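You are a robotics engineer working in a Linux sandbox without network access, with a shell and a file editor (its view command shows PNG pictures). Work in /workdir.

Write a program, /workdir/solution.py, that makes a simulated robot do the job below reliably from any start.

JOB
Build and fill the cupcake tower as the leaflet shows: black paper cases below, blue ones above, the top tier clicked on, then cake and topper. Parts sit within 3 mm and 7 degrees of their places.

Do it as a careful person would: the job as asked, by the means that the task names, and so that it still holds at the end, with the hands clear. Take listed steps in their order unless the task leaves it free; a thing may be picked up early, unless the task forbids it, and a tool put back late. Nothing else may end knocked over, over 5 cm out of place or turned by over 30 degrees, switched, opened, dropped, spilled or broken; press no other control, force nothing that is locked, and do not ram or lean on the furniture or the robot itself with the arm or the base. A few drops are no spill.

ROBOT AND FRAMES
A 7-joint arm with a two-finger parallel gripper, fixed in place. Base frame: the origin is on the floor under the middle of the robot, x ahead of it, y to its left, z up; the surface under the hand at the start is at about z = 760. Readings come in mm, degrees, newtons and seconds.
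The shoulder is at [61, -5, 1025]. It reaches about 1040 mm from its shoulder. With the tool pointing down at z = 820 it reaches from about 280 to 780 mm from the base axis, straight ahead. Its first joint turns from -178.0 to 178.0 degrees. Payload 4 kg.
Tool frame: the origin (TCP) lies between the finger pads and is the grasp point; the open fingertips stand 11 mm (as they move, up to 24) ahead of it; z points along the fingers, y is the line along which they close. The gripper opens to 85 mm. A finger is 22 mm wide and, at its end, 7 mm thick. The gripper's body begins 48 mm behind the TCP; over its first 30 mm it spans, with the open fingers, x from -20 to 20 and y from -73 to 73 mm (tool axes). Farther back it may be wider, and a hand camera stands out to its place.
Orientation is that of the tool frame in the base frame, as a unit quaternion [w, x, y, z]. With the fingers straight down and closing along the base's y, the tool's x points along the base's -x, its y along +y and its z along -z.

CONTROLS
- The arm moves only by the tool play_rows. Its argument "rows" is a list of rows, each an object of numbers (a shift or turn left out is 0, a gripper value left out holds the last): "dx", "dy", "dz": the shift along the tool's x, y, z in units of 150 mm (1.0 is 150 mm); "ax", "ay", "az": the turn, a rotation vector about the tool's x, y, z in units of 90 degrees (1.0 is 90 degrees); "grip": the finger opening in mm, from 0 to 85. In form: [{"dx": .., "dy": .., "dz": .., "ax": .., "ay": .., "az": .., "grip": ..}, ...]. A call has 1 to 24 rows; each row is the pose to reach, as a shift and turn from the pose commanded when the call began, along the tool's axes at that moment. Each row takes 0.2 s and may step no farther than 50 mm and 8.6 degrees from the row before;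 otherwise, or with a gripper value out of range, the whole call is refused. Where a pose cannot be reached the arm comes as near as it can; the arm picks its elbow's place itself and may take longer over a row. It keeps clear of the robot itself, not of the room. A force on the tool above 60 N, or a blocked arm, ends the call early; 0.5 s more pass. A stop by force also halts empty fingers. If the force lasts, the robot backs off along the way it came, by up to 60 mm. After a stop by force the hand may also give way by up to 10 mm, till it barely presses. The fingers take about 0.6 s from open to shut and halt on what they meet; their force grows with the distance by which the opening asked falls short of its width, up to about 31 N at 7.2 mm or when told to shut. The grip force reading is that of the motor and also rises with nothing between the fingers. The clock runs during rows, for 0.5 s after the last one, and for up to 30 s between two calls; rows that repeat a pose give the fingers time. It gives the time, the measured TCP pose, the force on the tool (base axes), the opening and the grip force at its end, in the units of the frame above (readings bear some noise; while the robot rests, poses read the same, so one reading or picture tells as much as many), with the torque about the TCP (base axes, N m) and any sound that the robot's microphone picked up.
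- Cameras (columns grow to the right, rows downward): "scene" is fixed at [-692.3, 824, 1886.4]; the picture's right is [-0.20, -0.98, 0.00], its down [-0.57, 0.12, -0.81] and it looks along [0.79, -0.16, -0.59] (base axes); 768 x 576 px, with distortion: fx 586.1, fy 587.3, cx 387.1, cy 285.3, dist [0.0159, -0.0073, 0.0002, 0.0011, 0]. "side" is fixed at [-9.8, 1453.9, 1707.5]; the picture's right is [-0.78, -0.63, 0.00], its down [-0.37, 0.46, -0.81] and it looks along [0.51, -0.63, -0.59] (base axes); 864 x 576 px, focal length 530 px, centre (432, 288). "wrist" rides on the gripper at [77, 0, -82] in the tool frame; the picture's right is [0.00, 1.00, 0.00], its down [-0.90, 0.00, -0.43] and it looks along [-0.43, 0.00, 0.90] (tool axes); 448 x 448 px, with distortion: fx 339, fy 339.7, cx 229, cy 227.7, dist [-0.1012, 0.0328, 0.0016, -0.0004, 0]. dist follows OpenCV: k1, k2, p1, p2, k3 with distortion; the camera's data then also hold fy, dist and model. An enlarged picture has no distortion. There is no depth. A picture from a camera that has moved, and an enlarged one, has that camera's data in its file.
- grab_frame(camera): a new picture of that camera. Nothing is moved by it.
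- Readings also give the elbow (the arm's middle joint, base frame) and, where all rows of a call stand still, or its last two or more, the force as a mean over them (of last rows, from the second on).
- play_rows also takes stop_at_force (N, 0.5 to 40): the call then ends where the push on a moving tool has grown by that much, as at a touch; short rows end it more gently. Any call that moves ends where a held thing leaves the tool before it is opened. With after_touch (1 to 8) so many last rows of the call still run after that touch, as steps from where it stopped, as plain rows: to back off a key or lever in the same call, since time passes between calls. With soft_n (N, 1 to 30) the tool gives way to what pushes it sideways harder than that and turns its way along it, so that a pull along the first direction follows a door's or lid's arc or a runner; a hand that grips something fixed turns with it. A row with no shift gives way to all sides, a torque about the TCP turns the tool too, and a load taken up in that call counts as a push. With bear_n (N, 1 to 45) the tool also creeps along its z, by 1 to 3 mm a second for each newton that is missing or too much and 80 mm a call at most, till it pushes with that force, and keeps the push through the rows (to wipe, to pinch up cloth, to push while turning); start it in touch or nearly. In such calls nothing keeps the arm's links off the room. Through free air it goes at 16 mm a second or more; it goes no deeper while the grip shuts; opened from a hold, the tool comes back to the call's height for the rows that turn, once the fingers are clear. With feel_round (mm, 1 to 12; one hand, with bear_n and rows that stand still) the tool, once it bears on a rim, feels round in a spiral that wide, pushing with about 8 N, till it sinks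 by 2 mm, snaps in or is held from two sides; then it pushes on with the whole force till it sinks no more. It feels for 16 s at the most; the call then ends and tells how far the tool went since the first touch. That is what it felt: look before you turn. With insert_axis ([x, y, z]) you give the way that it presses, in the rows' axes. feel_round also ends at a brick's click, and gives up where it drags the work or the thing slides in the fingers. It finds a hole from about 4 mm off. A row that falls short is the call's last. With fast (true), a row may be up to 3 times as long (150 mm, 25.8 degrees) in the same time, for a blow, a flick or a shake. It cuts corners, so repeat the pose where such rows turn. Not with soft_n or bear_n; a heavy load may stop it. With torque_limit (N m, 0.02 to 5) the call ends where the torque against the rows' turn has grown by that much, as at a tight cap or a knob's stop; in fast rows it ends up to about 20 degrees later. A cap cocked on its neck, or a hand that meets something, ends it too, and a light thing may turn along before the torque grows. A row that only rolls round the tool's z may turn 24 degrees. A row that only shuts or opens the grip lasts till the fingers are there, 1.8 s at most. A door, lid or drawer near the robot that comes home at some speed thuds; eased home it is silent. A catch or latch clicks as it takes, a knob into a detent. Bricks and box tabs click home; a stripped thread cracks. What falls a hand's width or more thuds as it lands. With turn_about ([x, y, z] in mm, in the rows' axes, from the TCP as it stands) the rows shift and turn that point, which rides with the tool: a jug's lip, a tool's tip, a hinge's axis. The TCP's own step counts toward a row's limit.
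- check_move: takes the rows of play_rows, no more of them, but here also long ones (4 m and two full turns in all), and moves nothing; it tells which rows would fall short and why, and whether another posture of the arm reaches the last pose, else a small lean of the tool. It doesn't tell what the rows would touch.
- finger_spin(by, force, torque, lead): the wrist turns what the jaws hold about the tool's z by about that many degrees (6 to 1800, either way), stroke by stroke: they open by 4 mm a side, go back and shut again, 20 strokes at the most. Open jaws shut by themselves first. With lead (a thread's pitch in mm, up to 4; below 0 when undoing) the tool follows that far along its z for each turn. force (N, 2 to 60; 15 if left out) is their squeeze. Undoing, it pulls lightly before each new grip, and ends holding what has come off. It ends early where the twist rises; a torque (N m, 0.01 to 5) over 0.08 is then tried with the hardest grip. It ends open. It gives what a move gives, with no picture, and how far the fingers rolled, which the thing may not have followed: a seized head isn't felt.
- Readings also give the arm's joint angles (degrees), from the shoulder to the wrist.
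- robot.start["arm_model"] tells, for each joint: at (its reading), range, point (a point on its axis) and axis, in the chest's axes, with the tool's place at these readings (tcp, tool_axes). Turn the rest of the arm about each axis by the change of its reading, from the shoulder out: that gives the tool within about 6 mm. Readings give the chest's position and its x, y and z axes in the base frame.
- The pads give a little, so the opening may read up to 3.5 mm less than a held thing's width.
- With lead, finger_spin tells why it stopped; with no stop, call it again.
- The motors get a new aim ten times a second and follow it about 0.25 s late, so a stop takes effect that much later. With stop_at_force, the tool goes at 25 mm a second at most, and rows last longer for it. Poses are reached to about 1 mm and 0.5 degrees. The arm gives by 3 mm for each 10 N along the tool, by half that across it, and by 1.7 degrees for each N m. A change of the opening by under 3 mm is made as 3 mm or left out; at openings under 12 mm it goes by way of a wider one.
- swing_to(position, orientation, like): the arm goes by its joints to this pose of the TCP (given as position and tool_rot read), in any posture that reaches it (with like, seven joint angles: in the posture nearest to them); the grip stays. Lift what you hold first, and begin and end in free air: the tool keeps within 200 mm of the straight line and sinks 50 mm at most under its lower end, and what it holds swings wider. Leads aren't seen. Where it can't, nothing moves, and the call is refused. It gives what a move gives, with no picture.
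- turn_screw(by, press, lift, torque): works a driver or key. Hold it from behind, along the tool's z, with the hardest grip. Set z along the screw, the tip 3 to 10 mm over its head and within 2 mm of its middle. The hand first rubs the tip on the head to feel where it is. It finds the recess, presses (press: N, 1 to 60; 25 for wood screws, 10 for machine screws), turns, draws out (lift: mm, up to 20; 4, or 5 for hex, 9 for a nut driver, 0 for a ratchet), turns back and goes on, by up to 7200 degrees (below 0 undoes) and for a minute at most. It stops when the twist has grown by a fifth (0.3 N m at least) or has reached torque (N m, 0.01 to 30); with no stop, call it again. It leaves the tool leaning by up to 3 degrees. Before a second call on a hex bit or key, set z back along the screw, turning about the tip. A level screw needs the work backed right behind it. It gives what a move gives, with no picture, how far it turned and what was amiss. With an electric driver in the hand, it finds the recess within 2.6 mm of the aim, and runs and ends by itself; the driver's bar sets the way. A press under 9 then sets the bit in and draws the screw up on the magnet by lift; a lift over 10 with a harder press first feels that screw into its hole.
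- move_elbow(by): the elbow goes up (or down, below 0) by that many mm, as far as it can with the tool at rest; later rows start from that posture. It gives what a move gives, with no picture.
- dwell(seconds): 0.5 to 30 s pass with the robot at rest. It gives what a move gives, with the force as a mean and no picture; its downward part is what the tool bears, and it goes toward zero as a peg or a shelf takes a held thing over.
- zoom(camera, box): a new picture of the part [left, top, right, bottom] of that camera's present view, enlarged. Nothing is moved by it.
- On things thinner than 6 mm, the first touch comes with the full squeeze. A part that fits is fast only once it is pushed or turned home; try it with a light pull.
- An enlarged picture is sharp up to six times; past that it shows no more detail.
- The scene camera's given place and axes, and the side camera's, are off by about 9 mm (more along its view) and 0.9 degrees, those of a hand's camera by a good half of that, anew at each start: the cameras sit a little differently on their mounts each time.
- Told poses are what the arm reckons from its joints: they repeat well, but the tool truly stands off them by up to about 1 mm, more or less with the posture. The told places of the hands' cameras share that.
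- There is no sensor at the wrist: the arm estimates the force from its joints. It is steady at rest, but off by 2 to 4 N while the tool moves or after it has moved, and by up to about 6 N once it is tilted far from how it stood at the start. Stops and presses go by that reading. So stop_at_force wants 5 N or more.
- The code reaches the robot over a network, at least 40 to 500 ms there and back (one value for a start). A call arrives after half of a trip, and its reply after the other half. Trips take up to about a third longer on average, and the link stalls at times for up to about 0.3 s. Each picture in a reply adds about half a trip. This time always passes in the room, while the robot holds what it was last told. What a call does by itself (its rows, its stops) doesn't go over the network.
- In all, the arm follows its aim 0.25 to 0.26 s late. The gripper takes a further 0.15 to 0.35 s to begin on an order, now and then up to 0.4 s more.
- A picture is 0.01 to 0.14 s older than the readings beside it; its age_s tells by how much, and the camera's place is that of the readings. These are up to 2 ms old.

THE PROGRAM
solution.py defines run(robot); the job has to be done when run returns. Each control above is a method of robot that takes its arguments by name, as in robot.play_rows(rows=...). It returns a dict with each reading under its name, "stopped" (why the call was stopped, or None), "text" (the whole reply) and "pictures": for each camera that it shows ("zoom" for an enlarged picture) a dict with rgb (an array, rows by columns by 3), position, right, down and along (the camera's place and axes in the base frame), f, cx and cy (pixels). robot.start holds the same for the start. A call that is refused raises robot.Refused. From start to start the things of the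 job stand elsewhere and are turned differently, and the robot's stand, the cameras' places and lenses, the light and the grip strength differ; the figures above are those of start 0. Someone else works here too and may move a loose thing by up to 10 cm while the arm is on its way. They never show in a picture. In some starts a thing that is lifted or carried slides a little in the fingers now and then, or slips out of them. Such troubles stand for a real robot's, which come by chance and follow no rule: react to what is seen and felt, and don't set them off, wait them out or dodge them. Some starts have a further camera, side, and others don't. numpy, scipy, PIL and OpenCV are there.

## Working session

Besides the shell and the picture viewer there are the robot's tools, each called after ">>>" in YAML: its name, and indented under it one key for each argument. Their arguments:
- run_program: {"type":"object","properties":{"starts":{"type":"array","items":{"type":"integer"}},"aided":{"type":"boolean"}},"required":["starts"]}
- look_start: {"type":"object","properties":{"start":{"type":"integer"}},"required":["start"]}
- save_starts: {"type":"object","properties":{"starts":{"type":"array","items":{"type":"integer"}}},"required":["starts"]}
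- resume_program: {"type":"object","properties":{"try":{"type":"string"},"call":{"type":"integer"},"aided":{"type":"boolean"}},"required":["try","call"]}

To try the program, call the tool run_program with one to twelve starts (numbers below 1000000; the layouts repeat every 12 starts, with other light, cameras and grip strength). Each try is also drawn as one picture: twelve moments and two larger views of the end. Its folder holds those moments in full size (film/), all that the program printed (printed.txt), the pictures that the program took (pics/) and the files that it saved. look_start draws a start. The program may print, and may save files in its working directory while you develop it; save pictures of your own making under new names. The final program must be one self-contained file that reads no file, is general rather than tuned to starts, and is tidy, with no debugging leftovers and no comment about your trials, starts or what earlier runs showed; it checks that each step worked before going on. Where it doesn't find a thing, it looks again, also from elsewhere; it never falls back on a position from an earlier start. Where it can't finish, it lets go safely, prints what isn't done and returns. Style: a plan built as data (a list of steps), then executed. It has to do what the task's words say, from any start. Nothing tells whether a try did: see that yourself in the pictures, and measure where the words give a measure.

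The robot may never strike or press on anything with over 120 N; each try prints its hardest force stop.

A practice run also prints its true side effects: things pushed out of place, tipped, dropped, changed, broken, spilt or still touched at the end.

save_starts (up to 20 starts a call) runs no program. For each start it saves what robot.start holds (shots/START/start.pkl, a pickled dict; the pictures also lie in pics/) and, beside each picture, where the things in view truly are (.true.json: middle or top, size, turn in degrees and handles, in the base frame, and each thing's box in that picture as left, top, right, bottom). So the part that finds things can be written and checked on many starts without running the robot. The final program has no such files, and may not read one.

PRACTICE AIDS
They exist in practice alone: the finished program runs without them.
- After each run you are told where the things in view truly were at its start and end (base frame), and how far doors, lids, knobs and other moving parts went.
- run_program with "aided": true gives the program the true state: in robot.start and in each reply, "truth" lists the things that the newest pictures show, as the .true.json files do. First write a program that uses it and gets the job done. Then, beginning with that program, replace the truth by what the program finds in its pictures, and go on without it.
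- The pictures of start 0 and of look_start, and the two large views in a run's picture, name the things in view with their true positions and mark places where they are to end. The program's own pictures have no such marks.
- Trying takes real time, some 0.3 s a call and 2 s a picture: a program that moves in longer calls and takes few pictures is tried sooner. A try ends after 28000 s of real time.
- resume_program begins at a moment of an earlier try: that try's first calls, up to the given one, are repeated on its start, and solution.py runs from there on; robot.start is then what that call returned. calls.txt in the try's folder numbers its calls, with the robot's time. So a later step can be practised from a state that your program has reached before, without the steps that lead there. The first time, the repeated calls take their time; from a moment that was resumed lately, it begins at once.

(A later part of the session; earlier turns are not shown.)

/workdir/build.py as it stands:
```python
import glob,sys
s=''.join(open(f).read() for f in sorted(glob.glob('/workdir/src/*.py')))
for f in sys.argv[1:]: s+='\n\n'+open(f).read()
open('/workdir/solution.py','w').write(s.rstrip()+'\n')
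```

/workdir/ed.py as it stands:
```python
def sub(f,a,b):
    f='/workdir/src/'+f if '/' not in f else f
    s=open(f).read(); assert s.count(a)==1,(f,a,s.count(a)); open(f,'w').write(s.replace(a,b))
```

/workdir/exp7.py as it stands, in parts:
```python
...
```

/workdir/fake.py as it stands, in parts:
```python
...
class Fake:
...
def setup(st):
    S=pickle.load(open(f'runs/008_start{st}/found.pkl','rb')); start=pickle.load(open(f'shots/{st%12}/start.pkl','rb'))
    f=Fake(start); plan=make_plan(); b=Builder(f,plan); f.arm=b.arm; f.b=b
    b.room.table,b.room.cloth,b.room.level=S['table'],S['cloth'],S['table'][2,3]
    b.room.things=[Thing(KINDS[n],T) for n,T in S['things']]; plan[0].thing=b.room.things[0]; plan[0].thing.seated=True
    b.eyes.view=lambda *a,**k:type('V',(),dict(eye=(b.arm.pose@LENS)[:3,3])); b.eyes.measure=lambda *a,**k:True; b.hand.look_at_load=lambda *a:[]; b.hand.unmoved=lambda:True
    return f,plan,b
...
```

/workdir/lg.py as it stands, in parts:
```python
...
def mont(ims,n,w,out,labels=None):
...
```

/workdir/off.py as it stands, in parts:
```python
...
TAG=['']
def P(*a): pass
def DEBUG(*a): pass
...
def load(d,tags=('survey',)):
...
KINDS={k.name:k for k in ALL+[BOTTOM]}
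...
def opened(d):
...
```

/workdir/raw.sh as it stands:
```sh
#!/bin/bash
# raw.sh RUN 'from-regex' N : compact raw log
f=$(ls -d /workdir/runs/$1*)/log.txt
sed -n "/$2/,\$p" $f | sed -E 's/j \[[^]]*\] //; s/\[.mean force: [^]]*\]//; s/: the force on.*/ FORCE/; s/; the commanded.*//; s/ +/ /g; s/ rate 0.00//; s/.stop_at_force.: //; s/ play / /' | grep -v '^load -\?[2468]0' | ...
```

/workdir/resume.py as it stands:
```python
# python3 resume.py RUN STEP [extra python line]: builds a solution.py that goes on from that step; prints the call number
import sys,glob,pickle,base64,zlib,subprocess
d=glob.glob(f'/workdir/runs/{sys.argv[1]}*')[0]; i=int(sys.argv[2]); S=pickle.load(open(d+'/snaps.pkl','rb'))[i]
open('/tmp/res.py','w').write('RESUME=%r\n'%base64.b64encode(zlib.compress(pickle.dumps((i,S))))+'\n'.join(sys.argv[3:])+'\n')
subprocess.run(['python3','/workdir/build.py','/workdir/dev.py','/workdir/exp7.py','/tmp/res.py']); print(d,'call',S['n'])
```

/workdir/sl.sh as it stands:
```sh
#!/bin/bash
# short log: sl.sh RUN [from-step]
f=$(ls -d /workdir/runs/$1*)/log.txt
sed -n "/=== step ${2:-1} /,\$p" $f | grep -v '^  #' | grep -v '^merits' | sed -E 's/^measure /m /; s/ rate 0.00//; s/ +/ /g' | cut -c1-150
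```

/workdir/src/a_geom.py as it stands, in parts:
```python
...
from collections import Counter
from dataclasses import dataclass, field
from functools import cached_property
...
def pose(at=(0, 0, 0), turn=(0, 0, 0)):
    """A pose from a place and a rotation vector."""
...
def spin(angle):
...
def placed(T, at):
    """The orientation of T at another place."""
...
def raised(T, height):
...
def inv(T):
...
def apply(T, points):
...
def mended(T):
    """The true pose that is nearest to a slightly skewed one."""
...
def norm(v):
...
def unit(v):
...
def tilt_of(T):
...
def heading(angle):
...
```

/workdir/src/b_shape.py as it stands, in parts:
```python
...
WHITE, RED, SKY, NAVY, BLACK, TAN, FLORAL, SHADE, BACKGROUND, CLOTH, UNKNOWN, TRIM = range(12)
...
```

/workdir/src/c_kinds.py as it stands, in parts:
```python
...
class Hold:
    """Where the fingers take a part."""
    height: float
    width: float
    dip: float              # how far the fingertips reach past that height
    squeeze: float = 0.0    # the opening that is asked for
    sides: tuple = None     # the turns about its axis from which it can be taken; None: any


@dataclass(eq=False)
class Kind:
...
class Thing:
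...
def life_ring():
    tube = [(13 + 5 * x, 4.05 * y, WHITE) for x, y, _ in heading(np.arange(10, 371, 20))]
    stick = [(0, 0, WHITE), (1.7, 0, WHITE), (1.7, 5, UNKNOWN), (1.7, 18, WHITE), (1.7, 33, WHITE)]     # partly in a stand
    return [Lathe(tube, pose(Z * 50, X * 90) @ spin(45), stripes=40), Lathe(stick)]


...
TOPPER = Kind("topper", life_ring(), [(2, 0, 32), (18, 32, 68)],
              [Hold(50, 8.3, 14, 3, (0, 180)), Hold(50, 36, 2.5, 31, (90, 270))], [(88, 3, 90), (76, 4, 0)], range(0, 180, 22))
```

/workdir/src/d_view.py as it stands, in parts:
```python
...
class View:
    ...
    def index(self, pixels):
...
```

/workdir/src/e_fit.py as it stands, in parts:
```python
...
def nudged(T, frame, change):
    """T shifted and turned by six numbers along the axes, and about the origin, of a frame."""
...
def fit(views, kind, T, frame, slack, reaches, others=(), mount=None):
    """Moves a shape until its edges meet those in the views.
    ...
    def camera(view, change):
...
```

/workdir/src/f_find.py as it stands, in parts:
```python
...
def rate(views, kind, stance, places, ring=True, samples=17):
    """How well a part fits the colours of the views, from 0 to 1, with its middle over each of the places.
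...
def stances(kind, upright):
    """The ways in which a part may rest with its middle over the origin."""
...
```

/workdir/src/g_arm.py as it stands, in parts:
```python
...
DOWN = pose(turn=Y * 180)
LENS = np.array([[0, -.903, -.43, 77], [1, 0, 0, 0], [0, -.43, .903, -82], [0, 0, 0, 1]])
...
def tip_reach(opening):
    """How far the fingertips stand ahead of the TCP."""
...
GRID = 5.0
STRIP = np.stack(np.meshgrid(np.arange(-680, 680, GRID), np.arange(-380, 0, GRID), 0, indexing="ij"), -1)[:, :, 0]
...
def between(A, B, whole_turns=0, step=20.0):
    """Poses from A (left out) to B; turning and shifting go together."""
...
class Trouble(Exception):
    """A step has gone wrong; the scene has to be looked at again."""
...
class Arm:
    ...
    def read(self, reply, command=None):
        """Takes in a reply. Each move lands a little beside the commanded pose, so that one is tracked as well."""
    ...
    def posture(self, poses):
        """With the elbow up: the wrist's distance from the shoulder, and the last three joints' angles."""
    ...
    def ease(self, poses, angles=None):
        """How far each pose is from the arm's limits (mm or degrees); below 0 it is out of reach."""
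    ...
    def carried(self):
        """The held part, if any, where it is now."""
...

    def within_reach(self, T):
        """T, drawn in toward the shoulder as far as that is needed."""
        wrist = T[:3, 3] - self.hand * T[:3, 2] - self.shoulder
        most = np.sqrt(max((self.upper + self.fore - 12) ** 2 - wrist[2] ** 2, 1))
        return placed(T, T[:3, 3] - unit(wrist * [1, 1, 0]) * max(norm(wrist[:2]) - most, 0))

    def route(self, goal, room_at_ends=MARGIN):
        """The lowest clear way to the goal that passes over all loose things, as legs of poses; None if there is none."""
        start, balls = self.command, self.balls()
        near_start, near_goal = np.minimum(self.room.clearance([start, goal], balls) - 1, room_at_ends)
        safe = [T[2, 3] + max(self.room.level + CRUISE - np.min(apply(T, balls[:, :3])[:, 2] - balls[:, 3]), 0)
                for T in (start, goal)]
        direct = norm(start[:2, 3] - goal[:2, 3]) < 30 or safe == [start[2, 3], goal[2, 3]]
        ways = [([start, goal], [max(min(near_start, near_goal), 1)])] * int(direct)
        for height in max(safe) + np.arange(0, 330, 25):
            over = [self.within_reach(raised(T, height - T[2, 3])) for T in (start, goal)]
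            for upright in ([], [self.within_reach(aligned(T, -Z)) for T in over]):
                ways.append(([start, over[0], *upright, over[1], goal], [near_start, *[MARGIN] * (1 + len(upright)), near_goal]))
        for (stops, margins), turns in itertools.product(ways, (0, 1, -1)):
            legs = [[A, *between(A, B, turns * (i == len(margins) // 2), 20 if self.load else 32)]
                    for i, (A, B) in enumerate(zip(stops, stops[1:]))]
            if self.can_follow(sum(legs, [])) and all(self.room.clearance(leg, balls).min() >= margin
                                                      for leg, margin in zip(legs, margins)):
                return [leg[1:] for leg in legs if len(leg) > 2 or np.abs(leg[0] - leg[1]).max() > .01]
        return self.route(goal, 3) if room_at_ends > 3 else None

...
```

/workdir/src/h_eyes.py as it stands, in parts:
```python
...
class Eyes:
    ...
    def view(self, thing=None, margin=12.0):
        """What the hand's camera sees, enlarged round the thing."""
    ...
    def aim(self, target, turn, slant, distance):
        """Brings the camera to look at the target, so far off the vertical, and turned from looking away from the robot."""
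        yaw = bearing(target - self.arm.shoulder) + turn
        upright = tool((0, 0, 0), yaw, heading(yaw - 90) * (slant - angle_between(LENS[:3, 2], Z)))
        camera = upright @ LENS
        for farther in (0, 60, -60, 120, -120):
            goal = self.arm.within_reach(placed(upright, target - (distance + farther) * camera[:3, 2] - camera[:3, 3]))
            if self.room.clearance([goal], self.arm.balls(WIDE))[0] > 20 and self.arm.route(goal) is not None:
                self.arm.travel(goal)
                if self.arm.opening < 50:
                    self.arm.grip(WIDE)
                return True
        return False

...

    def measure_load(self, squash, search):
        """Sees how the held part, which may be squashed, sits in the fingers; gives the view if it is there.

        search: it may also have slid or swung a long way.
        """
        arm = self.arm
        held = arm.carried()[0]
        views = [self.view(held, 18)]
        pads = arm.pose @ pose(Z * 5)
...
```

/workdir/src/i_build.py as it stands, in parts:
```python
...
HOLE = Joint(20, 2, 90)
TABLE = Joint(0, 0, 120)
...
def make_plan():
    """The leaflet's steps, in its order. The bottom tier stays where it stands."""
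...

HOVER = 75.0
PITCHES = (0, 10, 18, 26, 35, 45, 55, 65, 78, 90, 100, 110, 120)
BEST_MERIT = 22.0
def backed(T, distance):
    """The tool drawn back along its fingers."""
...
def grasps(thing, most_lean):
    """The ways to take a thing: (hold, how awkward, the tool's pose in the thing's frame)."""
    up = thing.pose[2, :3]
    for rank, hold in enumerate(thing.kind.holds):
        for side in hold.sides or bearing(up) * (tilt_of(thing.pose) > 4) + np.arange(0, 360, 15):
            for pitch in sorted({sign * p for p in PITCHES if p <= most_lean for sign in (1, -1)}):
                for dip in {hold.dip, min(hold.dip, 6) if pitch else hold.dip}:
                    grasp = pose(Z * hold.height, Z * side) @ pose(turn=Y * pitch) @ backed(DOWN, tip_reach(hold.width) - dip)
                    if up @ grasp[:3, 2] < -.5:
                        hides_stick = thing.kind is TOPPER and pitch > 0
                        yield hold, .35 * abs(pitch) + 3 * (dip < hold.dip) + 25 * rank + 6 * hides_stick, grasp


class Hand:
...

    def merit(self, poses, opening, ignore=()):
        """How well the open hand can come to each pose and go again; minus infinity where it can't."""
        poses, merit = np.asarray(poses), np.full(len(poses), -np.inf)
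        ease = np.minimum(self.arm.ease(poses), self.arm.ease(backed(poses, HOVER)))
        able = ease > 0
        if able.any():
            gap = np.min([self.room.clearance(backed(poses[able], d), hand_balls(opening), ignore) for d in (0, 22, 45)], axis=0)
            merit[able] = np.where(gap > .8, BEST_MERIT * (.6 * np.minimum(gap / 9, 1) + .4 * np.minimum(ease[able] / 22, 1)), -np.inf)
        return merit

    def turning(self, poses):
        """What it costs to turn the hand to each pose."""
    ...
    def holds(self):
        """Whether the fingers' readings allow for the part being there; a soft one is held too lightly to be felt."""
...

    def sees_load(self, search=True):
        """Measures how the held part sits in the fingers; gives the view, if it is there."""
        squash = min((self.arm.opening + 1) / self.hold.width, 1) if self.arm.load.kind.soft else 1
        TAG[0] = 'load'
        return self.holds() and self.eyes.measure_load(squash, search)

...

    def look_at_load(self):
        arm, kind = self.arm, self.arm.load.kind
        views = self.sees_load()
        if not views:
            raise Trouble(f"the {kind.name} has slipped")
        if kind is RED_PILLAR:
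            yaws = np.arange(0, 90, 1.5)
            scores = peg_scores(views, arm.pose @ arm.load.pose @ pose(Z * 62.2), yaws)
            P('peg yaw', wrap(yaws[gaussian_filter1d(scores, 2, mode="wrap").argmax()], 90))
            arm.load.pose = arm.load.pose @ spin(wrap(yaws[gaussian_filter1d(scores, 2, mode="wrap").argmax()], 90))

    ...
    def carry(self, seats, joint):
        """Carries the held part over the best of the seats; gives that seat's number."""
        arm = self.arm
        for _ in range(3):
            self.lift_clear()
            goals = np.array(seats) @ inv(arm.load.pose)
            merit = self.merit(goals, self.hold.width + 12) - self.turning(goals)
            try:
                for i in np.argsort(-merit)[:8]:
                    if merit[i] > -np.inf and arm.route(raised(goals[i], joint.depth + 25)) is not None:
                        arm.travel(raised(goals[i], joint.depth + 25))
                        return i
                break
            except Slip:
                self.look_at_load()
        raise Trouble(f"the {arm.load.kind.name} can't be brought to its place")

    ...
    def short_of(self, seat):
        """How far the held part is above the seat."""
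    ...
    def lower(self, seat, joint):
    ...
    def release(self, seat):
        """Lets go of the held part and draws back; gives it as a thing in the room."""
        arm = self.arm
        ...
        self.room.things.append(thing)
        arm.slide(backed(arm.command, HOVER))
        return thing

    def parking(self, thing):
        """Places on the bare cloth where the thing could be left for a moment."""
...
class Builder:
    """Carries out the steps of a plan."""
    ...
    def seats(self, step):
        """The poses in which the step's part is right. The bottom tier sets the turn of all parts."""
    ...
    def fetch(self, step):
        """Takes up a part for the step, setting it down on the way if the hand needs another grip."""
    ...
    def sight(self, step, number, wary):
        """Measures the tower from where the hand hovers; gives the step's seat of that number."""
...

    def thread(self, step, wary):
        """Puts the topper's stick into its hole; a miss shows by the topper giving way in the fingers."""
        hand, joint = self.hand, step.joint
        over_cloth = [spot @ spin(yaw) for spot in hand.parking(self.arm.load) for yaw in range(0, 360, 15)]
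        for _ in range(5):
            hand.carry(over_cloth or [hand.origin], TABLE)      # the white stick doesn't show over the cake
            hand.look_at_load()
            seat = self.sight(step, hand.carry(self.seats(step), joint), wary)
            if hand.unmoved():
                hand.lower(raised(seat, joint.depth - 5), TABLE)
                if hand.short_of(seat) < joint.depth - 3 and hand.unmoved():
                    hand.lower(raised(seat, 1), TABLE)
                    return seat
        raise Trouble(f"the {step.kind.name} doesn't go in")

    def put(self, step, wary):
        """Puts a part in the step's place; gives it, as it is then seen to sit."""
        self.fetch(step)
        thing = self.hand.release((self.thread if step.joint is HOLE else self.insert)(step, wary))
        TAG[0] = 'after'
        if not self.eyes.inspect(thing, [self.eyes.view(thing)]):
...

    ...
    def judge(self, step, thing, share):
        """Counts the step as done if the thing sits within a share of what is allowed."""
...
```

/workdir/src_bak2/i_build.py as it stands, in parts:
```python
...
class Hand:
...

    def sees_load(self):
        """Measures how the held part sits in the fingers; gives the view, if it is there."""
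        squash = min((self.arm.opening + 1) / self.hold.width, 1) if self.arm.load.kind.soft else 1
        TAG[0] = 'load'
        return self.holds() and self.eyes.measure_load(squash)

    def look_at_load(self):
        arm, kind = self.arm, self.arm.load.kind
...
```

```bash
cd /workdir && python3 - <<'E'
from ed import sub
sub('c_kinds.py','[(0, 0, WHITE), (1.7, 0, WHITE), (1.7, 5, UNKNOWN), (1.7, 18, WHITE), (1.7, 33, WHITE)]     #','[(0, 0, WHITE), (2, 0, WHITE), (2, 5, UNKNOWN), (2, 18, WHITE), (2, 33, WHITE)]       #')
sub('c_kinds.py','''None: any

''','''None: any
    shifts: tuple = (0,)    # how far from the middle of the fingers it may be taken

''')
sub('c_kinds.py','''[Hold(50, 8.3, 14, 3, (0, 180)), Hold(50, 36, 2.5, 31, (90, 270))], [(88''','''[Hold(50, 8.3, 14, 3, (0, 180)), Hold(50, 36, 8, 31, (90, 270)), Hold(50, 36, 2, 31, (90, 270), (0, 9, -9))],
              [(88''')
sub('a_geom.py','import dataclass, field','import dataclass, field, replace')
sub('i_build.py','''                for dip in {hold.dip, min(hold.dip, 6) if pitch else hold.dip}:
                    grasp = pose(Z * hold.height, Z * side) @ pose(turn=Y * pitch) @ backed(DOWN, tip_reach(hold.width) - dip)
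                    if up @ grasp[:3, 2] < -.5:
                        hides_stick = thing.kind is TOPPER and pitch > 0
                        yield hold, .35 * abs(pitch) + 3 * (dip < hold.dip) + 25 * rank + 6 * hides_stick, grasp
''','''                for dip, shift in itertools.product({hold.dip, min(hold.dip, 6) if pitch else hold.dip}, hold.shifts):
                    tips = pose(Z * hold.height, Z * side) @ pose(turn=Y * pitch) @ DOWN @ pose([shift, 0, dip])
                    if up @ tips[:3, 2] < -.5:
                        hides_stick = thing.kind is TOPPER and pitch > 0
                        cost = .35 * abs(pitch) + 3 * (dip < hold.dip) + abs(shift) + 25 * rank + 6 * hides_stick
                        yield hold, cost, backed(tips, tip_reach(hold.width))
''')
sub('i_build.py','''HOVER = 75.0
''','''HOVER, LEAST_HOVER = 75.0, 45.0     # how far the hand keeps back before it takes a part, and after it lets go
''')
sub('i_build.py','def merit(self, poses, opening, ignore=()):','def merit(self, poses, opening, ignore=(), hover=HOVER):')
sub('i_build.py','self.arm.ease(backed(poses, HOVER)))','self.arm.ease(backed(poses, hover)))')
sub('i_build.py','merit = self.merit(goals, self.hold.width + 12) - self.turning(goals)','merit = self.merit(goals, self.hold.width + 12, hover=LEAST_HOVER) - self.turning(goals)')
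sub('i_build.py','''        arm.slide(backed(arm.command, HOVER))
        return thing''','''        arm.slide(backed(arm.command, HOVER if arm.ease([backed(arm.command, HOVER)]) > -1.5 else LEAST_HOVER))
        return thing''')
s=open('src/i_build.py').read()
a=s.index('    def sees_load('); b=s.index('    def look_at_load(')
s=s[:a]+'''    def sees_load(self):
        """Measures how the held part sits in the fingers; gives the view, if it is there."""
        squash = min((self.arm.opening + 1) / self.hold.width, 1) if self.arm.load.kind.soft else 1
        TAG[0] = 'load'
        return self.holds() and self.eyes.measure_load(squash)

'''+s[b:]
a=s.index('    def thread('); b=s.index('    def put(')
s=s[:a]+'''    def thread(self, step, wary):
        """Puts the topper's stick into its hole. The white stick doesn't show over the cake, so it is measured on the way."""
        hand, joint = self.hand, step.joint
        over_cloth = [spot @ spin(yaw) for spot in hand.parking(self.arm.load) for yaw in range(0, 360, 15)]
        for _ in range(4):
            hand.carry(over_cloth or [hand.origin], TABLE)
            hand.look_at_load()
            seat = self.sight(step, hand.carry(self.seats(step), joint), wary)
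            if self.eyes.measure_slide():
                hand.lower(raised(seat, joint.depth - 5), TABLE)
                if hand.short_of(seat) < joint.depth - 3 and self.eyes.measure_slide():
                    hand.lower(raised(seat, 1), TABLE)
                    return seat
        raise Trouble(f"the {step.kind.name} doesn't go in")

'''+s[b:]
open('src/i_build.py','w').write(s)
sub('i_build.py','''        self.fetch(step)
        thing = self.hand.release((self.thread if step.joint is HOLE else self.insert)(step, wary))
''','''        if step.kind is TOPPER and any(thing.kind is TOPPER and tilt_of(thing.pose) > 45 for thing in self.room.things):
            step = replace(step, joint=replace(step.joint, turns=0))        # a second grip will turn it right
        self.fetch(step)
        thing = self.hand.release((self.thread if step.kind is TOPPER else self.insert)(step, wary))
''')
s=open('src/h_eyes.py').read()
a=s.index('    def measure_load(')
s=s[:a]+'''    def slide_of(self, views, held):
        """How far the held part has slid down, going by its colours; and how well they then fit."""
        slides = np.arange(-4, 16, .5)
        scores = rate(views, held.kind, held.pose, -slides[:, None] * Z, False, 121)
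        P('slide', slides[scores.argmax()], scores.max().round(2))
        return slides[scores.argmax()], scores.max()

    def measure_slide(self):
        """Follows the held part if it has slid down in the fingers; tells whether it is there."""
        held = self.arm.carried()[0]
        slide, score = self.slide_of([self.view(held, 18)], held)
        if score > .5 and abs(slide) > 1:
            self.arm.load.pose = inv(self.arm.pose) @ raised(held.pose, -slide)
        return score > .5

    def measure_load(self, squash):
        """Sees how the held part, which may be squashed, slid or swung, sits in the fingers; gives the view if it is there."""
        arm = self.arm
        held = arm.carried()[0]
        views = [self.view(held, 18)]
        pads = arm.pose @ pose(Z * 5)
        squashing = arm.pose @ np.diag([1, squash, 1, 1]) @ inv(arm.pose)
        others = [other for other in self.room.things if norm(other.middle - held.middle) < 220]
        near, far = ([.8, .4, 2.5, .7, 2.5, 1.5], (4, 2, 1, 1)), ([4, .5, 8, 1, 10, 4], (13, 8, 4, 2, 1))

        def attempt(start, slack, reaches):
            T, met, _ = fit(views, held.kind, squashing @ start, pads, slack, reaches, others)
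            DEBUG('load', held.kind.name, inv(arm.pose) @ mended(inv(squashing) @ T), arm.load.pose, met, 0)
            return met, mended(inv(squashing) @ T)

        def mishaps():
            """Where else it may be, and how good a fit makes it needless to try there."""
            yield raised(held.pose, -self.slide_of(views, held)[0]), near, .8
            yield held.pose, far, .8
            for swing in (20, -20, 40, -40, 60, -60):
                yield nudged(held.pose, pads, [0, 0, 0, 0, swing, 0]), far, .6

        met, T = attempt(held.pose, *near)
        for start, scope, enough in mishaps() if met < .8 else ():
            if met < enough:
                moved = attempt(start, *scope)
                met, T = moved if moved[0] > max(met + .12, .55) else (met, T)
        if met < .45:
            return None
        arm.load.pose = inv(arm.pose) @ T
        return views


'''
open('src/h_eyes.py','w').write(s)
E
sed -i 's/b.hand.unmoved=lambda:True/b.eyes.measure_slide=lambda:True/' fake.py
export OMP_NUM_THREADS=1 OPENBLAS_NUM_THREADS=1; (python3 fake.py 24 25 26 27 28 29 > /tmp/a.txt 2>&1 &  python3 fake.py 30 31 32 33 34 35 > /tmp/b.txt 2>&1; wait); cat /tmp/a.txt /tmp/b.txt
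```

```text
24 247 1898 9s 0 0 0 0 9 10 17 0 0 0 0 10 18 0 0 0
25 254 1961 9s 0 0 0 0 0 10 9 0 0 0 0 18 26 10 10 25
26 294 2317 10s 0 0 0 0 0 0 0 0 0 0 9 10 [park t79>81]90 [park t81>0]54 0 9 0 0
27 281 2209 12s 0 0 0 0 10 17 [park t78>81]89 [t81]26 0 0 0 0 9 10 0 [t13]9 0
28 264 2002 9s 0 0 0 0 0 0 10 0 0 0 10 9 [park t80>0]34 0 9 0 10
29 266 2206 7s 0 0 0 0 0 0 10 0 0 0 0 0 9 [t20]17 0 0
30 253 1974 10s 0 0 0 0 0 9 26 0 0 0 0 26 18 0 0 0
31 260 2042 8s 0 0 0 0 0 0 0 0 0 0 0 0 0 [t26]17 0 0
32 273 2101 10s 0 0 0 0 0 10 18 0 [park t89>0]77 9 0 0 10 17 9 0 10
33 260 2117 9s 0 0 0 0 0 0 10 0 0 0 0 9 [t78]25 10 0 0
34 287 2217 16s 0 0 0 0 0 0 10 0 0 0 0 10 [park t80>81]78 [park t81>0]35 0 10 0 10x
35 266 2013 11s [park t89>0]55 10 0 0 0 0 0 18 0 0 0 0 0 10 9 0 25
```

```bash
cd /workdir; python3 resume.py 028_start44 16; head -3 runs/029*/calls.txt; tail -2 runs/029*/calls.txt; grep -n 'TROUBLE' -B1 runs/029*/log.txt | grep '#' | cut -c1-60; grep -n 'recover' runs/029*/log.txt | head
```

```text
/workdir/runs/028_start44 call 479
1 0.1 s zoom
2 2.6 s play_rows
3 2.7 s zoom
790 1653.0 s play_rows
791 1653.2 s zoom
259-  #668 play 4   1361.3 [684.2, -9.2, 811.1] j [-12, 51, 
75:  #527 pic 11 recover [0, 0, 448, 448]
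78:  #530 pic 12 recover [0, 0, 448, 448]
81:  #532 pic 13 recover [171, 168, 287, 284]
85:  #536 pic 14 recover [171, 167, 287, 283]
160:  #593 pic 31 recover [0, 0, 448, 448]
163:  #596 pic 32 recover [0, 0, 448, 448]
166:  #598 pic 33 recover [172, 168, 288, 284]
170:  #602 pic 34 recover [170, 167, 288, 285]
274:  #678 pic 53 recover [0, 0, 448, 448]
277:  #681 pic 54 recover [0, 0, 448, 448]
```

>>> resume_program:
  try: "028_start44"
  call: 479
  aided: true

```text
start 44: the program ran to its end; ended at 1134 s after 92 calls; force stops 0; side effects: none; picture: runs/030_start44/film.png
truly, at the start (base frame, mm): bottom tier middle [444.0, 476.0, 784.0], turned -47.0 degrees; mini chocolate cupcake middle [192.0, 785.0, 793.0], turned -80.0 degrees; mini chocolate cupcake middle [300.0, 678.0, 793.0], turned -43.0 degrees; mini chocolate cupcake middle [184.0, 667.0, 793.0], turned -110.0 degrees; mini chocolate cupcake middle [298.0, 557.0, 793.0], turned 45.0 degrees; mini chocolate cupcake middle [65.0, 687.0, 793.0], turned 47.0 degrees; mini chocolate cupcake middle [140.0, 564.0, 793.0], turned -72.0 degrees; mini vanilla cupcake middle [246.0, 731.0, 793.0], turned -68.0 degrees; mini vanilla cupcake middle [138.0, 731.0, 793.0], turned -31.0 degrees; mini vanilla cupcake middle [246.0, 624.0, 793.0], turned -64.0 degrees; mini vanilla cupcake middle [246.0, 516.0, 793.0], turned -27.0 degrees; red banded pillar middle [566.0, 144.0, 806.0], turned -87.0 degrees; blue banded pillar middle [757.0, 61.0, 776.0], turned -134.0 degrees; middle tier middle [599.0, 295.0, 787.0], turned -45.0 degrees; little iced cake middle [648.0, 155.0, 791.0], turned 134.0 degrees; life ring topper middle [650.0, 83.0, 804.0], turned -45.0 degrees
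truly, at the end (base frame, mm): bottom tier middle [444.0, 476.0, 784.0], turned -47.0 degrees; mini chocolate cupcake middle [421.0, 404.0, 807.0], turned -47.0 degrees; mini chocolate cupcake middle [371.0, 460.0, 807.0], turned -48.0 degrees; mini chocolate cupcake middle [393.0, 532.0, 807.0], turned -47.0 degrees; mini chocolate cupcake middle [496.0, 421.0, 807.0], turned -47.0 degrees; mini chocolate cupcake middle [519.0, 493.0, 807.0], turned -48.0 degrees; mini chocolate cupcake middle [468.0, 549.0, 807.0], turned -47.0 degrees; mini vanilla cupcake middle [497.0, 476.0, 887.0], turned -48.0 degrees; mini vanilla cupcake middle [445.0, 425.0, 887.0], turned -49.0 degrees; mini vanilla cupcake middle [394.0, 477.0, 887.0], turned -47.0 degrees; mini vanilla cupcake middle [446.0, 529.0, 887.0], turned -47.0 degrees; red banded pillar middle [445.0, 476.0, 833.0], turned -47.0 degrees; blue banded pillar middle [446.0, 476.0, 917.0], turned -46.0 degrees; middle tier middle [445.0, 476.0, 876.0], turned -46.0 degrees; little iced cake middle [446.0, 476.0, 986.0], turned 131.0 degrees; life ring topper middle [447.0, 477.0, 1023.0], turned -48.0 degrees
DONE
```

```bash
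cd /workdir && ./sl.sh 030 16 | grep -v '^load' | cut -c1-125; ./raw.sh 030 'slide' 12
```

```text
=== step 16 topper call 479
m topper [651.8 82.1 769.6] y134.8 t3.9 d [-0.8 -0.6 -0.1] [-1.2 -0.5 -1.9] met 0.78 rate 0.94
m topper [652.4 83.1 769.2] y135.2 t3.4 d [ 0.6 1. -0.3] [0.4 0.5 0.4] met 0.91 rate 0.99
TROUBLE the topper can't be brought to its place
short 0.850134188272591
m cake [446.2 475.2 963.6] y-2.6 t0.0 d [ 0.4 -0.6 0.9] [ 0. -0. -0.] met 0.94 rate 0.86
m topper [443.5 473.9 987.5] y-50.5 t3.1 d [-2.7 -1.4 -0.1] [-1.8 2.6 -2.9] met 0.21 rate 0.13
m topper [454.4 475.2 989.4] y-48.4 t7.6 d [8.1 0. 1.8] [-1.9 -7.3 -0.5] met 0.20 rate 0.13
m topper [652.4 82.8 769.4] y135.6 t5.8 d [ 0.1 -0.1 -0. ] [-0.7 -0.2 0.2] met 0.73 rate 0.94
m topper [652.2 83.5 769.5] y135.8 t5.4 d [-0.1 0.7 0.1] [0.3 0.4 0.2] met 0.92 rate 0.96
m cake [446.4 475.3 963.3] y-2.6 t0.1 d [ 0.2 0.1 -0.4] [0. 0.1 0. ] met 0.86 rate 0.95
slide 1.0 0.74
short -0.906140866058081
slide 1.0 0.74
short -0.6080473722868192
m topper [446.6 474.6 988.7] y132.3 t2.6 d [ 0.2 -0.8 1.4] [-2. 1.6 -0.1] met 0.81 rate 0.97
judge [ 0.2 -0.8 1.4] turn 2.6
slide 1.0 0.74
 #560 3 {8} 1114.5 [447.3, 474.4, 1065.9] F [-1.9, 0.2, -2.2] o 8.1 23.1 
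 #561 1 {6} 1115.4 [447.2, 474.5, 1061.3] F [-2.0, -0.6, -1.7] o 8.1 23.4 
short -0.906140866058081
 #562 pic 23 base [97, 139, 367, 409]
slide 1.0 0.74
 #563 1 {8} 1116.8 [447.8, 474.5, 1052.4] F [-0.8, 0.6, -0.8] o 8.1 23.9 
 #564 1 {6} 1117.7 [447.3, 474.2, 1047.6] F [-0.7, 0.4, 1.0] o 8.1 23.4 
short -0.6080473722868192
 #565 4 g=20.3 1119.5 [447.6, 474.3, 1046.9] F [0.1, 0.5, -0.4] o 20.0 0.1 ']
 #566 7 1121.6 [456.5, 463.9, 1120.0] F [-0.2, -2.0, -1.6] o 20.0 0.0 
 #567 pic 24 after [147, 126, 311, 290]
```

```bash
cd /workdir && ./raw.sh 030 '=== step 16' 36 | tail -24;  grep -E '^  #(559|560|566) ' runs/030*/log.txt | cut -c1-150
```

```text
 #489 pic 2 hover [146, 125, 310, 289]
measure topper [652.4 83.1 769.2] y135.2 t3.4 d [ 0.6 1. -0.3] [0.4 0.5 0.4] met 0.91 rate 0.99
 #490 2 969.9 [653.9, 74.4, 882.9] F [-0.4, 0.2, -1.3] o 28.7 0.1 
 #491 5 {7} 972.8 [650.3, 81.8, 829.2] F [-0.9, 0.6, -1.4] o 28.7 0.0 
 #492 4 g=3.0 974.8 [650.2, 81.5, 829.4] F [-0.6, 0.8, -1.3] o 8.1 22.7 ']
 #493 5 976.5 [648.3, 80.6, 857.1] F [-0.9, 0.4, -0.2] o 8.1 23.4 
 #494 3 977.9 [648.4, 81.2, 909.5] F [0.1, 0.0, 0.4] o 8.1 22.4 
 #495 5 979.5 [699.9, 13.1, 909.4] F [-1.1, 0.0, 0.3] o 8.1 23.0 
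 #496 4 981.0 [699.6, 12.6, 843.8] F [-0.1, -0.5, 0.5] o 8.1 23.1 
 #497 pic 3 load [96, 139, 366, 409]
load topper [ 8.7 0.1 59. ] y-179.8 t169.9 d [ 0.1 0.2 -0.7] [-0.2 0.2 0.2] met 0.82
TROUBLE the topper can't be brought to its place
 #498 pic 4 load [96, 140, 366, 410]
load topper [ 8.7 0. 58.8] y-179.8 t169.9 d [ 0.1 -0. -0.1] [-0. 0. 0.] met 0.82
 #499 4 984.5 [699.8, 12.1, 907.9] F [-0.3, 0.2, -0.4] o 8.1 23.6 
 #500 5 986.1 [649.4, 81.3, 909.1] F [-0.6, -0.3, 0.4] o 8.1 23.2 
 #501 3 987.4 [650.2, 81.6, 853.6] F [-0.3, -1.5, 1.4] o 8.1 22.6 
 #502 2 {8} 988.9 [650.2, 81.6, 832.5] F [-1.5, -0.7, -0.6] o 8.1 22.4 
 #503 1 {6} 989.8 [650.2, 81.4, 829.5] F [-2.4, -1.3, 2.2] o 8.1 23.4 
short 0.850134188272591
 #504 4 g=20.3 991.6 [650.3, 81.4, 827.6] F [-2.4, -0.5, -0.2] o 20.0 0.1 ']
 #505 7 993.7 [655.3, 71.6, 902.0] F [-0.4, -0.3, -0.5] o 20.0 0.1 
 #506 15 999.0 [481.2, 386.7, 1179.8] F [-0.2, 0.2, -0.8] o 20.0 0.0 
 #507 4 g=85.0 1002.0 [480.3, 387.6, 1180.7] F [-0.5, 0.8, 0.7] o 85.3 0.0 ']
  #559 pic 22 base [97, 139, 367, 409]
  #560 play 3  {'stop_at_force': 8} 1114.5 [447.3, 474.4, 1065.9] j [49, 45, 11, 37, -18, 99, -91] F [-1.9, 0.2, -2.2] o 8.1 23.1  
  #566 play 7   1121.6 [456.5, 463.9, 1120.0] j [46, 48, 11, 19, -20, 112, -94] F [-0.2, -2.0, -1.6] o 20.0 0.0  
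```

```bash
cd /workdir && cat > o42.py <<'E'
from fake import *
np.set_printoptions(suppress=True,linewidth=200,precision=0)
def resumed(run,step,pic):
    d=glob.glob(f'runs/{run}*')[0]; S=pickle.load(open(d+'/snaps.pkl','rb'))[step]; L=pickle.load(open(d+'/log.pkl','rb'))
    start=dict(L[pic]['state'],**S['start'],pictures={'wrist':dict(S['wrist'],rgb=np.zeros(S['wrist']['rgb'],np.uint8))})
    f=Fake(start); b=Builder(f,make_plan()); f.arm=b.arm; f.b=b
    b.room.table,b.room.level,b.room.cloth=S['table'],S['level'],S['cloth'].astype(float)
    b.room.things=[Thing(KINDS[n],T,s) for n,T,s in S['things']]
    for s,k in zip(b.plan,S['done']): s.thing=None if k is None else b.room.things[k]
    b.eyes.view=lambda *a,**k:type('V',(),dict(eye=(b.arm.pose@LENS)[:3,3])); b.eyes.measure=lambda *a,**k:True; b.hand.look_at_load=lambda *a:[]; b.eyes.measure_slide=lambda:True
    return f,b
if __name__=='__main__':
    f,b=resumed('030',16,3); a=b.arm
    b.room.things=[t for t in b.room.things if t.kind is not TOPPER]
    a.load=Thing(TOPPER,pose([8.7,.1,59])@pose(turn=Y*10.1)@spin(180)@pose(turn=X*180)); b.hand.hold=TOPPER.holds[0]
    goals=np.array(b.seats(b.plan[16]))@inv(a.load.pose); print(b.hand.merit(goals,20,hover=45))
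    for g in goals:
        g=raised(g,45); print(g[:3,3],np.array(a.posture([g])).T,a.route(g) is not None)
    g=raised(goals[np.argmax(b.hand.merit(goals,20,hover=45))],45); s=a.command
    over=a.within_reach(raised(s,g[2,3]-s[2,3]))
    print(np.array(a.posture([s]+between(s,over)[::2]+between(over,g)[::3])))
E
python3 o42.py
```

```text
[14. 17.]
[ 445.  477. 1091.] [[726.  11. 112.  80.]] False
[ 447.  475. 1091.] [[711. -10. 104. -96.]] False
[[690. 689. 690. 692. 697. 703. 712. 723. 716. 698. 684. 676. 673. 675. 682. 694. 711.]
 [ -7.  -7.  -7.  -7.  -7.  -7.  -7.  -7.  -7.  -8.  -8.  -9.  -9. -10. -10. -10. -10.]
 [ 84.  86.  89.  93.  97. 103. 109. 116. 113. 107. 104. 101.  99.  99.  99. 100. 104.]
 [-42. -42. -43. -43. -43. -44. -45. -46. -47. -52. -58. -64. -70. -77. -83. -89. -96.]]
```

```bash
cd /workdir && python3 - <<'E'
from ed import sub
s=open('src/g_arm.py').read()
a=s.index('    def within_reach('); b=s.index('    def route(')
s=s[:a]+'''    def within_reach(self, T, most_bend=110.0):
        """T, drawn in toward the shoulder as far as the arm's length and the wrist's bend demand."""
        inward = unit((self.shoulder - apply(T, -Z * self.hand)) * [1, 1, 0])
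        poses = [placed(T, T[:3, 3] + inward * distance) for distance in range(0, 500, 5)]
        span, _, bend, _ = self.posture(poses)
        return poses[np.argmax((span < self.upper + self.fore - 10) & (bend < most_bend))]

'''+s[b:]
open('src/g_arm.py','w').write(s)
sub('h_eyes.py','camera[:3, 2] - camera[:3, 3]))','camera[:3, 2] - camera[:3, 3]), 180)')
E
python3 o42.py | head -3
cat > o43.py <<'E'
# lying topper recovery over layouts and yaws, offline
from fake import *
rng=np.random.default_rng(0)
for st in map(int,sys.argv[1:]):
  out=[]
  for trial in range(5):
    f,plan,b=setup(st); o=[]
    top=[t for t in b.room.things if t.kind is TOPPER][0]; b.room.things=[plan[0].thing]
    for step in plan[1:-1]: step.thing=Thing(step.kind,b.seats(step)[0],True); b.room.things.append(step.thing)
    way=stances(TOPPER,False)[rng.integers(18)]; at=top.pose[:3,3]*[1,1,0]+heading(rng.uniform(0,360))*rng.uniform(30,90)
    p=apply(inv(b.room.table),at); c=b.room.cloth[tuple(np.clip(((p[:2]-STRIP[0,0,:2])/GRID).astype(int),0,np.array(b.room.cloth.shape)-1))]
    b.room.things.append(Thing(TOPPER,pose(at+Z*(b.room.level+1+(0 if c>20 else 9)))@way))
    pk=b.hand.pick
    def spy(thing,seats,joint):
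        t=tilt_of(thing.pose); pk(thing,seats,joint); o.append(('P' if joint is TABLE else '')+"%d"%(180-tilt_of(b.arm.load.pose))+("x" if b.hand.hold.width>20 else ""))
    b.hand.pick=spy; step=plan[-1]
    try:
        for _ in range(3):
            if not step.thing: b.judge(step,b.put(step,True),1)
        assert step.thing
    except Trouble as e: o.append(str(e)[10:])
    out.append('r%d '%norm((at-b.arm.shoulder)[:2])+' '.join(o))
  print(st,' | '.join(out),flush=True)
E
export OMP_NUM_THREADS=1 OPENBLAS_NUM_THREADS=1; (python3 o43.py 24 25 26 27 28 29 > /tmp/a.txt 2>&1 &  python3 o43.py 30 31 32 33 34 35 > /tmp/b.txt 2>&1; wait); cat /tmp/a.txt /tmp/b.txt
```

```text
[14. 17.]
[ 445.  477. 1091.] [[726.  11. 112.  80.]] True
[ 447.  475. 1091.] [[711. -10. 104. -96.]] True
24 r603 78x  can't be brought to its place | r680 78x  can't be brought to its place | r538 89x  can't be brought to its place | r515 78x  can't be brought to its place | r682 90x  can't be brought to its place
25 r678 78x  can't be brought to its place | r638 78x  can't be brought to its place | r599 78x  can't be brought to its place | r663 78x  can't be brought to its place | r557 77x 26
26 r753  can't be reached | r639 78x  can't be brought to its place | r636 78x  can't be brought to its place | r655 78x  can't be brought to its place | r581 78x  can't be brought to its place
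27 r568 78x  can't be brought to its place | r515 90x  can't be brought to its place | r511 90x  can't be brought to its place | r553 78x  can't be brought to its place | r602 78x  can't be brought to its place
28 r654 78x  can't be brought to its place | r683 78x  can't be brought to its place | r564 90x  can't be brought to its place | r643 89x  can't be brought to its place | r650 78x  can't be brought to its place
29 r503 90x  can't be brought to its place | r589 78x  can't be brought to its place | r528 78x  can't be brought to its place | r596 78x  can't be brought to its place | r603 78x  can't be brought to its place
30 r516 78x  can't be brought to its place | r592 78x  can't be brought to its place | r449 89x  can't be brought to its place | r427 78x  can't be brought to its place | r593 78x  can't be brought to its place
31 r579 89x  can't be brought to its place | r602 77x  can't be brought to its place | r489 78x  can't be brought to its place | r540 90x  can't be brought to its place | r557 78x  can't be brought to its place
32 r685 35x 35 | r564 78x  can't be brought to its place | r572 78x  can't be brought to its place | r580 78x  can't be brought to its place | r516 78x  can't be brought to its place
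33 r650 78x  can't be brought to its place | r581 78x  can't be brought to its place | r579 78x  can't be brought to its place | r620 78x  can't be brought to its place | r675 90x  can't be brought to its place
34 r672 78x  can't be brought to its place | r704 89x  can't be brought to its place | r584 78x  can't be brought to its place | r663 89x  can't be brought to its place | r670 78x  can't be brought to its place
35 r611 78x  can't be brought to its place | r691 90x  can't be brought to its place | r633 78x  can't be brought to its place | r703 78x  can't be brought to its place | r710 78x  can't be brought to its place
```

```bash
cd /workdir && python3 - <<'E'
from ed import sub
sub('i_build.py','''over_cloth = [spot @ spin(yaw) for spot in hand.parking(self.arm.load) for yaw in range(0, 360, 15)]''','''over_cloth = [spot @ spin(yaw) @ placed(hand.origin, Z * 10)
                      for spot in hand.parking(self.arm.load) for yaw in range(0, 360, 15)]''')
E
export OMP_NUM_THREADS=1 OPENBLAS_NUM_THREADS=1; (python3 o43.py 24 25 26 27 28 29 > /tmp/a.txt 2>&1 &  python3 o43.py 30 31 32 33 34 35 > /tmp/b.txt 2>&1; wait); cat /tmp/a.txt /tmp/b.txt
```

```text
24 r603 78x 10 | r680 78x 10 | r538 89x 10 | r515 78x 10 | r682 90x 10
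25 r678 78x 26 | r638 78x 26 | r599 78x 26 | r663 78x 26 | r557 77x 26
26 r753  can't be reached | r639 78x 10 | r636 78x 10 | r655 78x 10 | r581 78x 10
27 r568 78x 10 | r515 90x 10 | r511 90x 10 | r553 78x 10 | r602 78x 10
28 r654 78x 10 | r683 78x 9 | r564 90x 18 | r643 89x 9 | r650 78x 9
29 r503 90x 10 | r589 78x 18 | r528 78x 18 | r596 78x 18 | r603 78x 18
30 r516 78x 0 | r592 78x 0 | r449 89x 0 | r427 78x 0 | r593 78x 0
31 r579 89x 0 | r602 77x 0 | r489 78x 0 | r540 90x 0 | r557 78x 0
32 r685 35x  can't be brought to its place | r564 78x 9 | r572 78x 9 | r580 78x 9 | r516 78x 9
33 r650 78x 10 | r581 78x 0 | r579 78x 10 | r620 78x 10 | r675 90x 10
34 r672 78x 17x | r704 89x 10x | r584 78x 17x | r663 89x 10x | r670 78x 17x
35 r611 78x 26 | r691 90x 26 | r633 78x 26 | r703 78x 26 | r710 78x 26
```

```bash
cd /workdir && python3 resume.py 028_start44 16
```

```text
/workdir/runs/028_start44 call 479
```

>>> resume_program:
  try: "029_start44"
  call: 596
  aided: true

```text
start 44: the program ran to its end; ended at 1711 s after 210 calls; force stops 0; side effects: none; picture: runs/031_start44/film.png
truly, at the start (base frame, mm): bottom tier middle [444.0, 476.0, 784.0], turned -47.0 degrees; mini chocolate cupcake middle [192.0, 785.0, 793.0], turned -80.0 degrees; mini chocolate cupcake middle [300.0, 678.0, 793.0], turned -43.0 degrees; mini chocolate cupcake middle [184.0, 667.0, 793.0], turned -110.0 degrees; mini chocolate cupcake middle [298.0, 557.0, 793.0], turned 45.0 degrees; mini chocolate cupcake middle [65.0, 687.0, 793.0], turned 47.0 degrees; mini chocolate cupcake middle [140.0, 564.0, 793.0], turned -72.0 degrees; mini vanilla cupcake middle [246.0, 731.0, 793.0], turned -68.0 degrees; mini vanilla cupcake middle [138.0, 731.0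, 793.0], turned -31.0 degrees; mini vanilla cupcake middle [246.0, 624.0, 793.0], turned -64.0 degrees; mini vanilla cupcake middle [246.0, 516.0, 793.0], turned -27.0 degrees; red banded pillar middle [566.0, 144.0, 806.0], turned -87.0 degrees; blue banded pillar middle [757.0, 61.0, 776.0], turned -134.0 degrees; middle tier middle [599.0, 295.0, 787.0], turned -45.0 degrees; little iced cake middle [648.0, 155.0, 791.0], turned 134.0 degrees; life ring topper middle [650.0, 83.0, 804.0], turned -45.0 degrees
truly, at the end (base frame, mm): bottom tier middle [444.0, 476.0, 784.0], turned -47.0 degrees; mini chocolate cupcake middle [421.0, 404.0, 807.0], turned -47.0 degrees; mini chocolate cupcake middle [371.0, 460.0, 807.0], turned -48.0 degrees; mini chocolate cupcake middle [393.0, 532.0, 807.0], turned -47.0 degrees; mini chocolate cupcake middle [496.0, 421.0, 807.0], turned -47.0 degrees; mini chocolate cupcake middle [519.0, 493.0, 807.0], turned -48.0 degrees; mini chocolate cupcake middle [468.0, 549.0, 807.0], turned -47.0 degrees; mini vanilla cupcake middle [497.0, 476.0, 887.0], turned -48.0 degrees; mini vanilla cupcake middle [445.0, 425.0, 887.0], turned -49.0 degrees; mini vanilla cupcake middle [394.0, 477.0, 887.0], turned -47.0 degrees; mini vanilla cupcake middle [446.0, 529.0, 887.0], turned -47.0 degrees; red banded pillar middle [445.0, 476.0, 833.0], turned -47.0 degrees; blue banded pillar middle [446.0, 476.0, 917.0], turned -46.0 degrees; middle tier middle [445.0, 476.0, 876.0], turned -46.0 degrees; little iced cake middle [446.0, 476.0, 986.0], turned 131.0 degrees; life ring topper middle [719.0, 87.0, 768.0], turned 173.0 degrees
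FAILED 16 the topper can't be reached
```

```bash
cd /workdir; ./sl.sh 031 16 | cut -c1-125 | head -50
```

```text
=== step 16 topper call 479
m topper [653.9 81.9 769.1] y135.7 t3.0 d [ 1.2 -0.9 -0.6] [-0.2 0.6 -1. ] met 0.05 rate 0.03
m topper [655. 85.3 765.1] y133.6 t4.4 d [ 2.3 2.5 -4.6] [-2.7 -0.7 -3.2] met 0.06 rate 0.03
m topper [652. 84.7 770. ] y136.8 t3.7 d [-0.7 1.9 0.3] [-0.3 -0.2 0.1] met 0.04 rate 0.02
m topper [652.5 81.3 770.7] y136.5 t5.8 d [-0.2 -1.4 1. ] [-2.7 -2.2 -0.2] met 0.02 rate 0.02
m topper [656.4 83.9 764.4] y145.3 t3.8 d [ 3.7 1.2 -5.3] [-4.1 0.7 8.4] met 0.07 rate 0.02
TROUBLE the topper is no longer where it was
m cake [446.4 475.2 963.8] y-2.6 t0.0 d [ 0.5 -0.6 1. ] [ 0. -0. -0.] met 0.90 rate 0.89
m topper [443.5 473.9 987.9] y-50.1 t3.4 d [-2.9 -1.4 0.2] [-1.5 3. -2.5] met 0.22 rate 0.13
m topper [453.7 469.8 988.8] y-52.1 t10.1 d [ 7.4 -5.4 1. ] [-7.3 -7. -4.4] met 0.22 rate 0.14
m topper [665.3 73.6 768.1] y84.7 t91.5 d [-0.1 1.2 4.4] [-1.6 3.8 -1. ] met 0.67 rate 0.89
m topper [665.9 73.6 767.8] y84.6 t91.3 d [ 0.7 0. -0.3] [-0.5 -0.1 -0.1] met 0.67 rate 0.97
TROUBLE the topper has slipped
m cake [446.4 475.2 964. ] y-2.6 t0.1 d [ 0.1 -0.1 0.3] [ 0. -0. 0.] met 0.95 rate 0.87
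m topper [447.1 473. 988.1] y-50.4 t2.4 d [ 0.7 -2.2 0.1] [-2.4 -0.4 -2.8] met 0.18 rate 0.13
m topper [453.7 469.8 989.1] y-51.7 t9.2 d [ 7.3 -5.4 1.1] [-6.8 -6.3 -4. ] met 0.21 rate 0.14
m topper [721.5 118.9 774.8] y-6.0 t98.9 d [-1. -0. 4.1] [ 4.1 -0.5 1.1] met 0.72 rate 0.93
TROUBLE the topper can't be reached
m cake [446.3 475.1 964. ] y-2.6 t0.1 d [-0.1 -0. 0. ] [-0. -0. -0.] met 0.95 rate 0.85
m topper [444.1 474.7 988.8] y-51.5 t2.5 d [-2.2 -0.4 0.7] [-0.2 2.4 -3.9] met 0.19 rate 0.13
m topper [453.4 471.2 989. ] y-51.0 t8.4 d [ 7. -3.9 1. ] [-5.8 -6.1 -3.3] met 0.22 rate 0.14
m topper [722.5 119.2 773.1] y-6.7 t97.8 d [ 0.5 0.3 -1.5] [-1.8 1.9 -0.6] met 0.76 rate 0.98
TROUBLE the topper can't be reached
m cake [446.4 475.1 964.1] y-2.6 t0.1 d [ 0.1 -0. 0.1] [ 0. -0. 0.] met 0.95 rate 0.87
m topper [444.2 474.8 988.1] y-51.5 t2.2 d [-2.2 -0.3 -0. ] [-0.8 2. -3.8] met 0.20 rate 0.13
m topper [452. 477.4 991.3] y-46.5 t6.1 d [5.6 2.3 3.2] [ 0.3 -6.1 1.2] met 0.19 rate 0.16
m topper [722.2 118.9 773.6] y-6.5 t98.0 d [-0.5 -0.2 1.4] [1.6 0.8 0.1] met 0.75 rate 0.97
TROUBLE the topper can't be reached
m cake [446.5 475.1 964.2] y-2.6 t0.1 d [ 0.1 -0. 0.1] [-0. 0. -0.] met 0.93 rate 0.89
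m topper [445.5 473.6 988.5] y-48.5 t3.0 d [-1.1 -1.5 0.4] [-2.7 1.3 -0.9] met 0.23 rate 0.15
m topper [453.3 472.6 989.2] y-46.6 t8.2 d [ 6.8 -2.4 1. ] [-4.7 -6.8 1.1] met 0.19 rate 0.15
m topper [722.4 119.1 773.4] y-6.4 t98.1 d [ 0.3 -0.2 2.7] [ 2.2 -1.7 -0.1] met 0.78 rate 0.97
TROUBLE the topper can't be reached
FAILED the topper can't be reached
```

```bash
cd /workdir && ./raw.sh 031 'topper .665.9' 14; cat > o44.py <<'E'
from off import *
L,S,V=opened(sys.argv[1]); ims=[]
for i in map(int,sys.argv[2:]):
    ims.append(L[i]['pic']['rgb']); print(i,L[i]['tag'],[(t['centre'],t.get('tilt')) for t in L[i]['truth'] or [] if 'topper' in t['name']])
mont(ims,3,400,'v/a.png')
E
grep -n 'pic' runs/031*/log.txt | awk '{print $4,$5}' | tr '\n' ' ' | cut -c1-600
```

```text
measure topper [665.9 73.6 767.8] y84.6 t91.3 d [ 0.7 0. -0.3] [-0.5 -0.1 -0.1] met 0.67 rate 0.97
 #533 2 1337.6 [716.2, 58.6, 841.1] F [-1.6, -0.3, -1.0] o 56.0 0.1 
 #534 5 {7} 1340.4 [715.9, 65.7, 787.5] F [-0.3, 0.3, -1.1] o 56.0 0.5 
 #535 4 g=31.0 1342.3 [717.4, 66.3, 792.6] F [-0.8, 0.0, 5.1] o 31.6 0.7 ']
TROUBLE the topper has slipped
 #536 4 g=48.0 1344.6 [717.3, 66.2, 793.0] F [-0.7, -0.4, -1.3] o 48.1 0.1 ']
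 #537 7 1346.6 [716.6, 55.0, 861.5] F [0.4, 0.4, -0.5] o 48.1 0.0 
 #538 11 1350.5 [577.3, 51.1, 1180.6] F [-0.2, -0.2, -0.7] o 48.1 0.1 
 #539 11 1354.1 [470.4, 376.9, 1182.2] F [0.1, 0.1, -0.4] o 48.1 0.0 
 #540 1 1355.7 [479.8, 387.9, 1180.0] F [-0.7, 0.4, 0.4] o 48.1 0.0 
 #541 4 g=85.0 1357.8 [479.8, 389.1, 1180.7] F [-0.1, -0.3, -0.4] o 85.3 0.1 ']
 #542 pic 19 recover [0, 0, 448, 448]
 #543 22 1364.3 [411.9, 442.8, 1179.5] F [0.0, 0.0, 0.0] o 85.3 0.1 
 #544 19 1368.7 [353.1, 489.6, 1179.5] F [0.3, 0.9, 1.3] o 85.3 0.0 
0 [170, 1 [169, 2 hover 3 hover 4 recover 5 recover 6 recover 7 recover 8 survey 9 survey 10 survey 11 survey 12 survey 13 survey 14 survey 15 survey 16 survey 17 survey 18 hover 19 recover 20 recover 21 recover 22 recover 23 survey 24 survey 25 survey 26 survey 27 survey 28 survey 29 survey 30 survey 31 survey 32 survey 33 recover 34 recover 35 recover 36 recover 37 survey 38 survey 39 survey 40 survey 41 survey 42 survey 43 survey 44 survey 45 survey 46 survey 47 recover 48 recover 49 recover 50 recover 51 survey 52 survey 53 survey 54 survey 55 survey 56 survey 57 survey 58 survey 59 survey
```

```bash
cd /workdir && python3 o44.py 031 6 7 18 33 34 35
```

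```text
6 recover [([717.0, 86.0, 769.0], 98)]
7 recover [([717.0, 86.0, 769.0], 98)]
18 hover [([717.0, 86.0, 769.0], 98)]
33 recover [([719.0, 87.0, 768.0], 98)]
34 recover [([719.0, 87.0, 768.0], 98)]
35 recover [([719.0, 87.0, 768.0], 98)]
```

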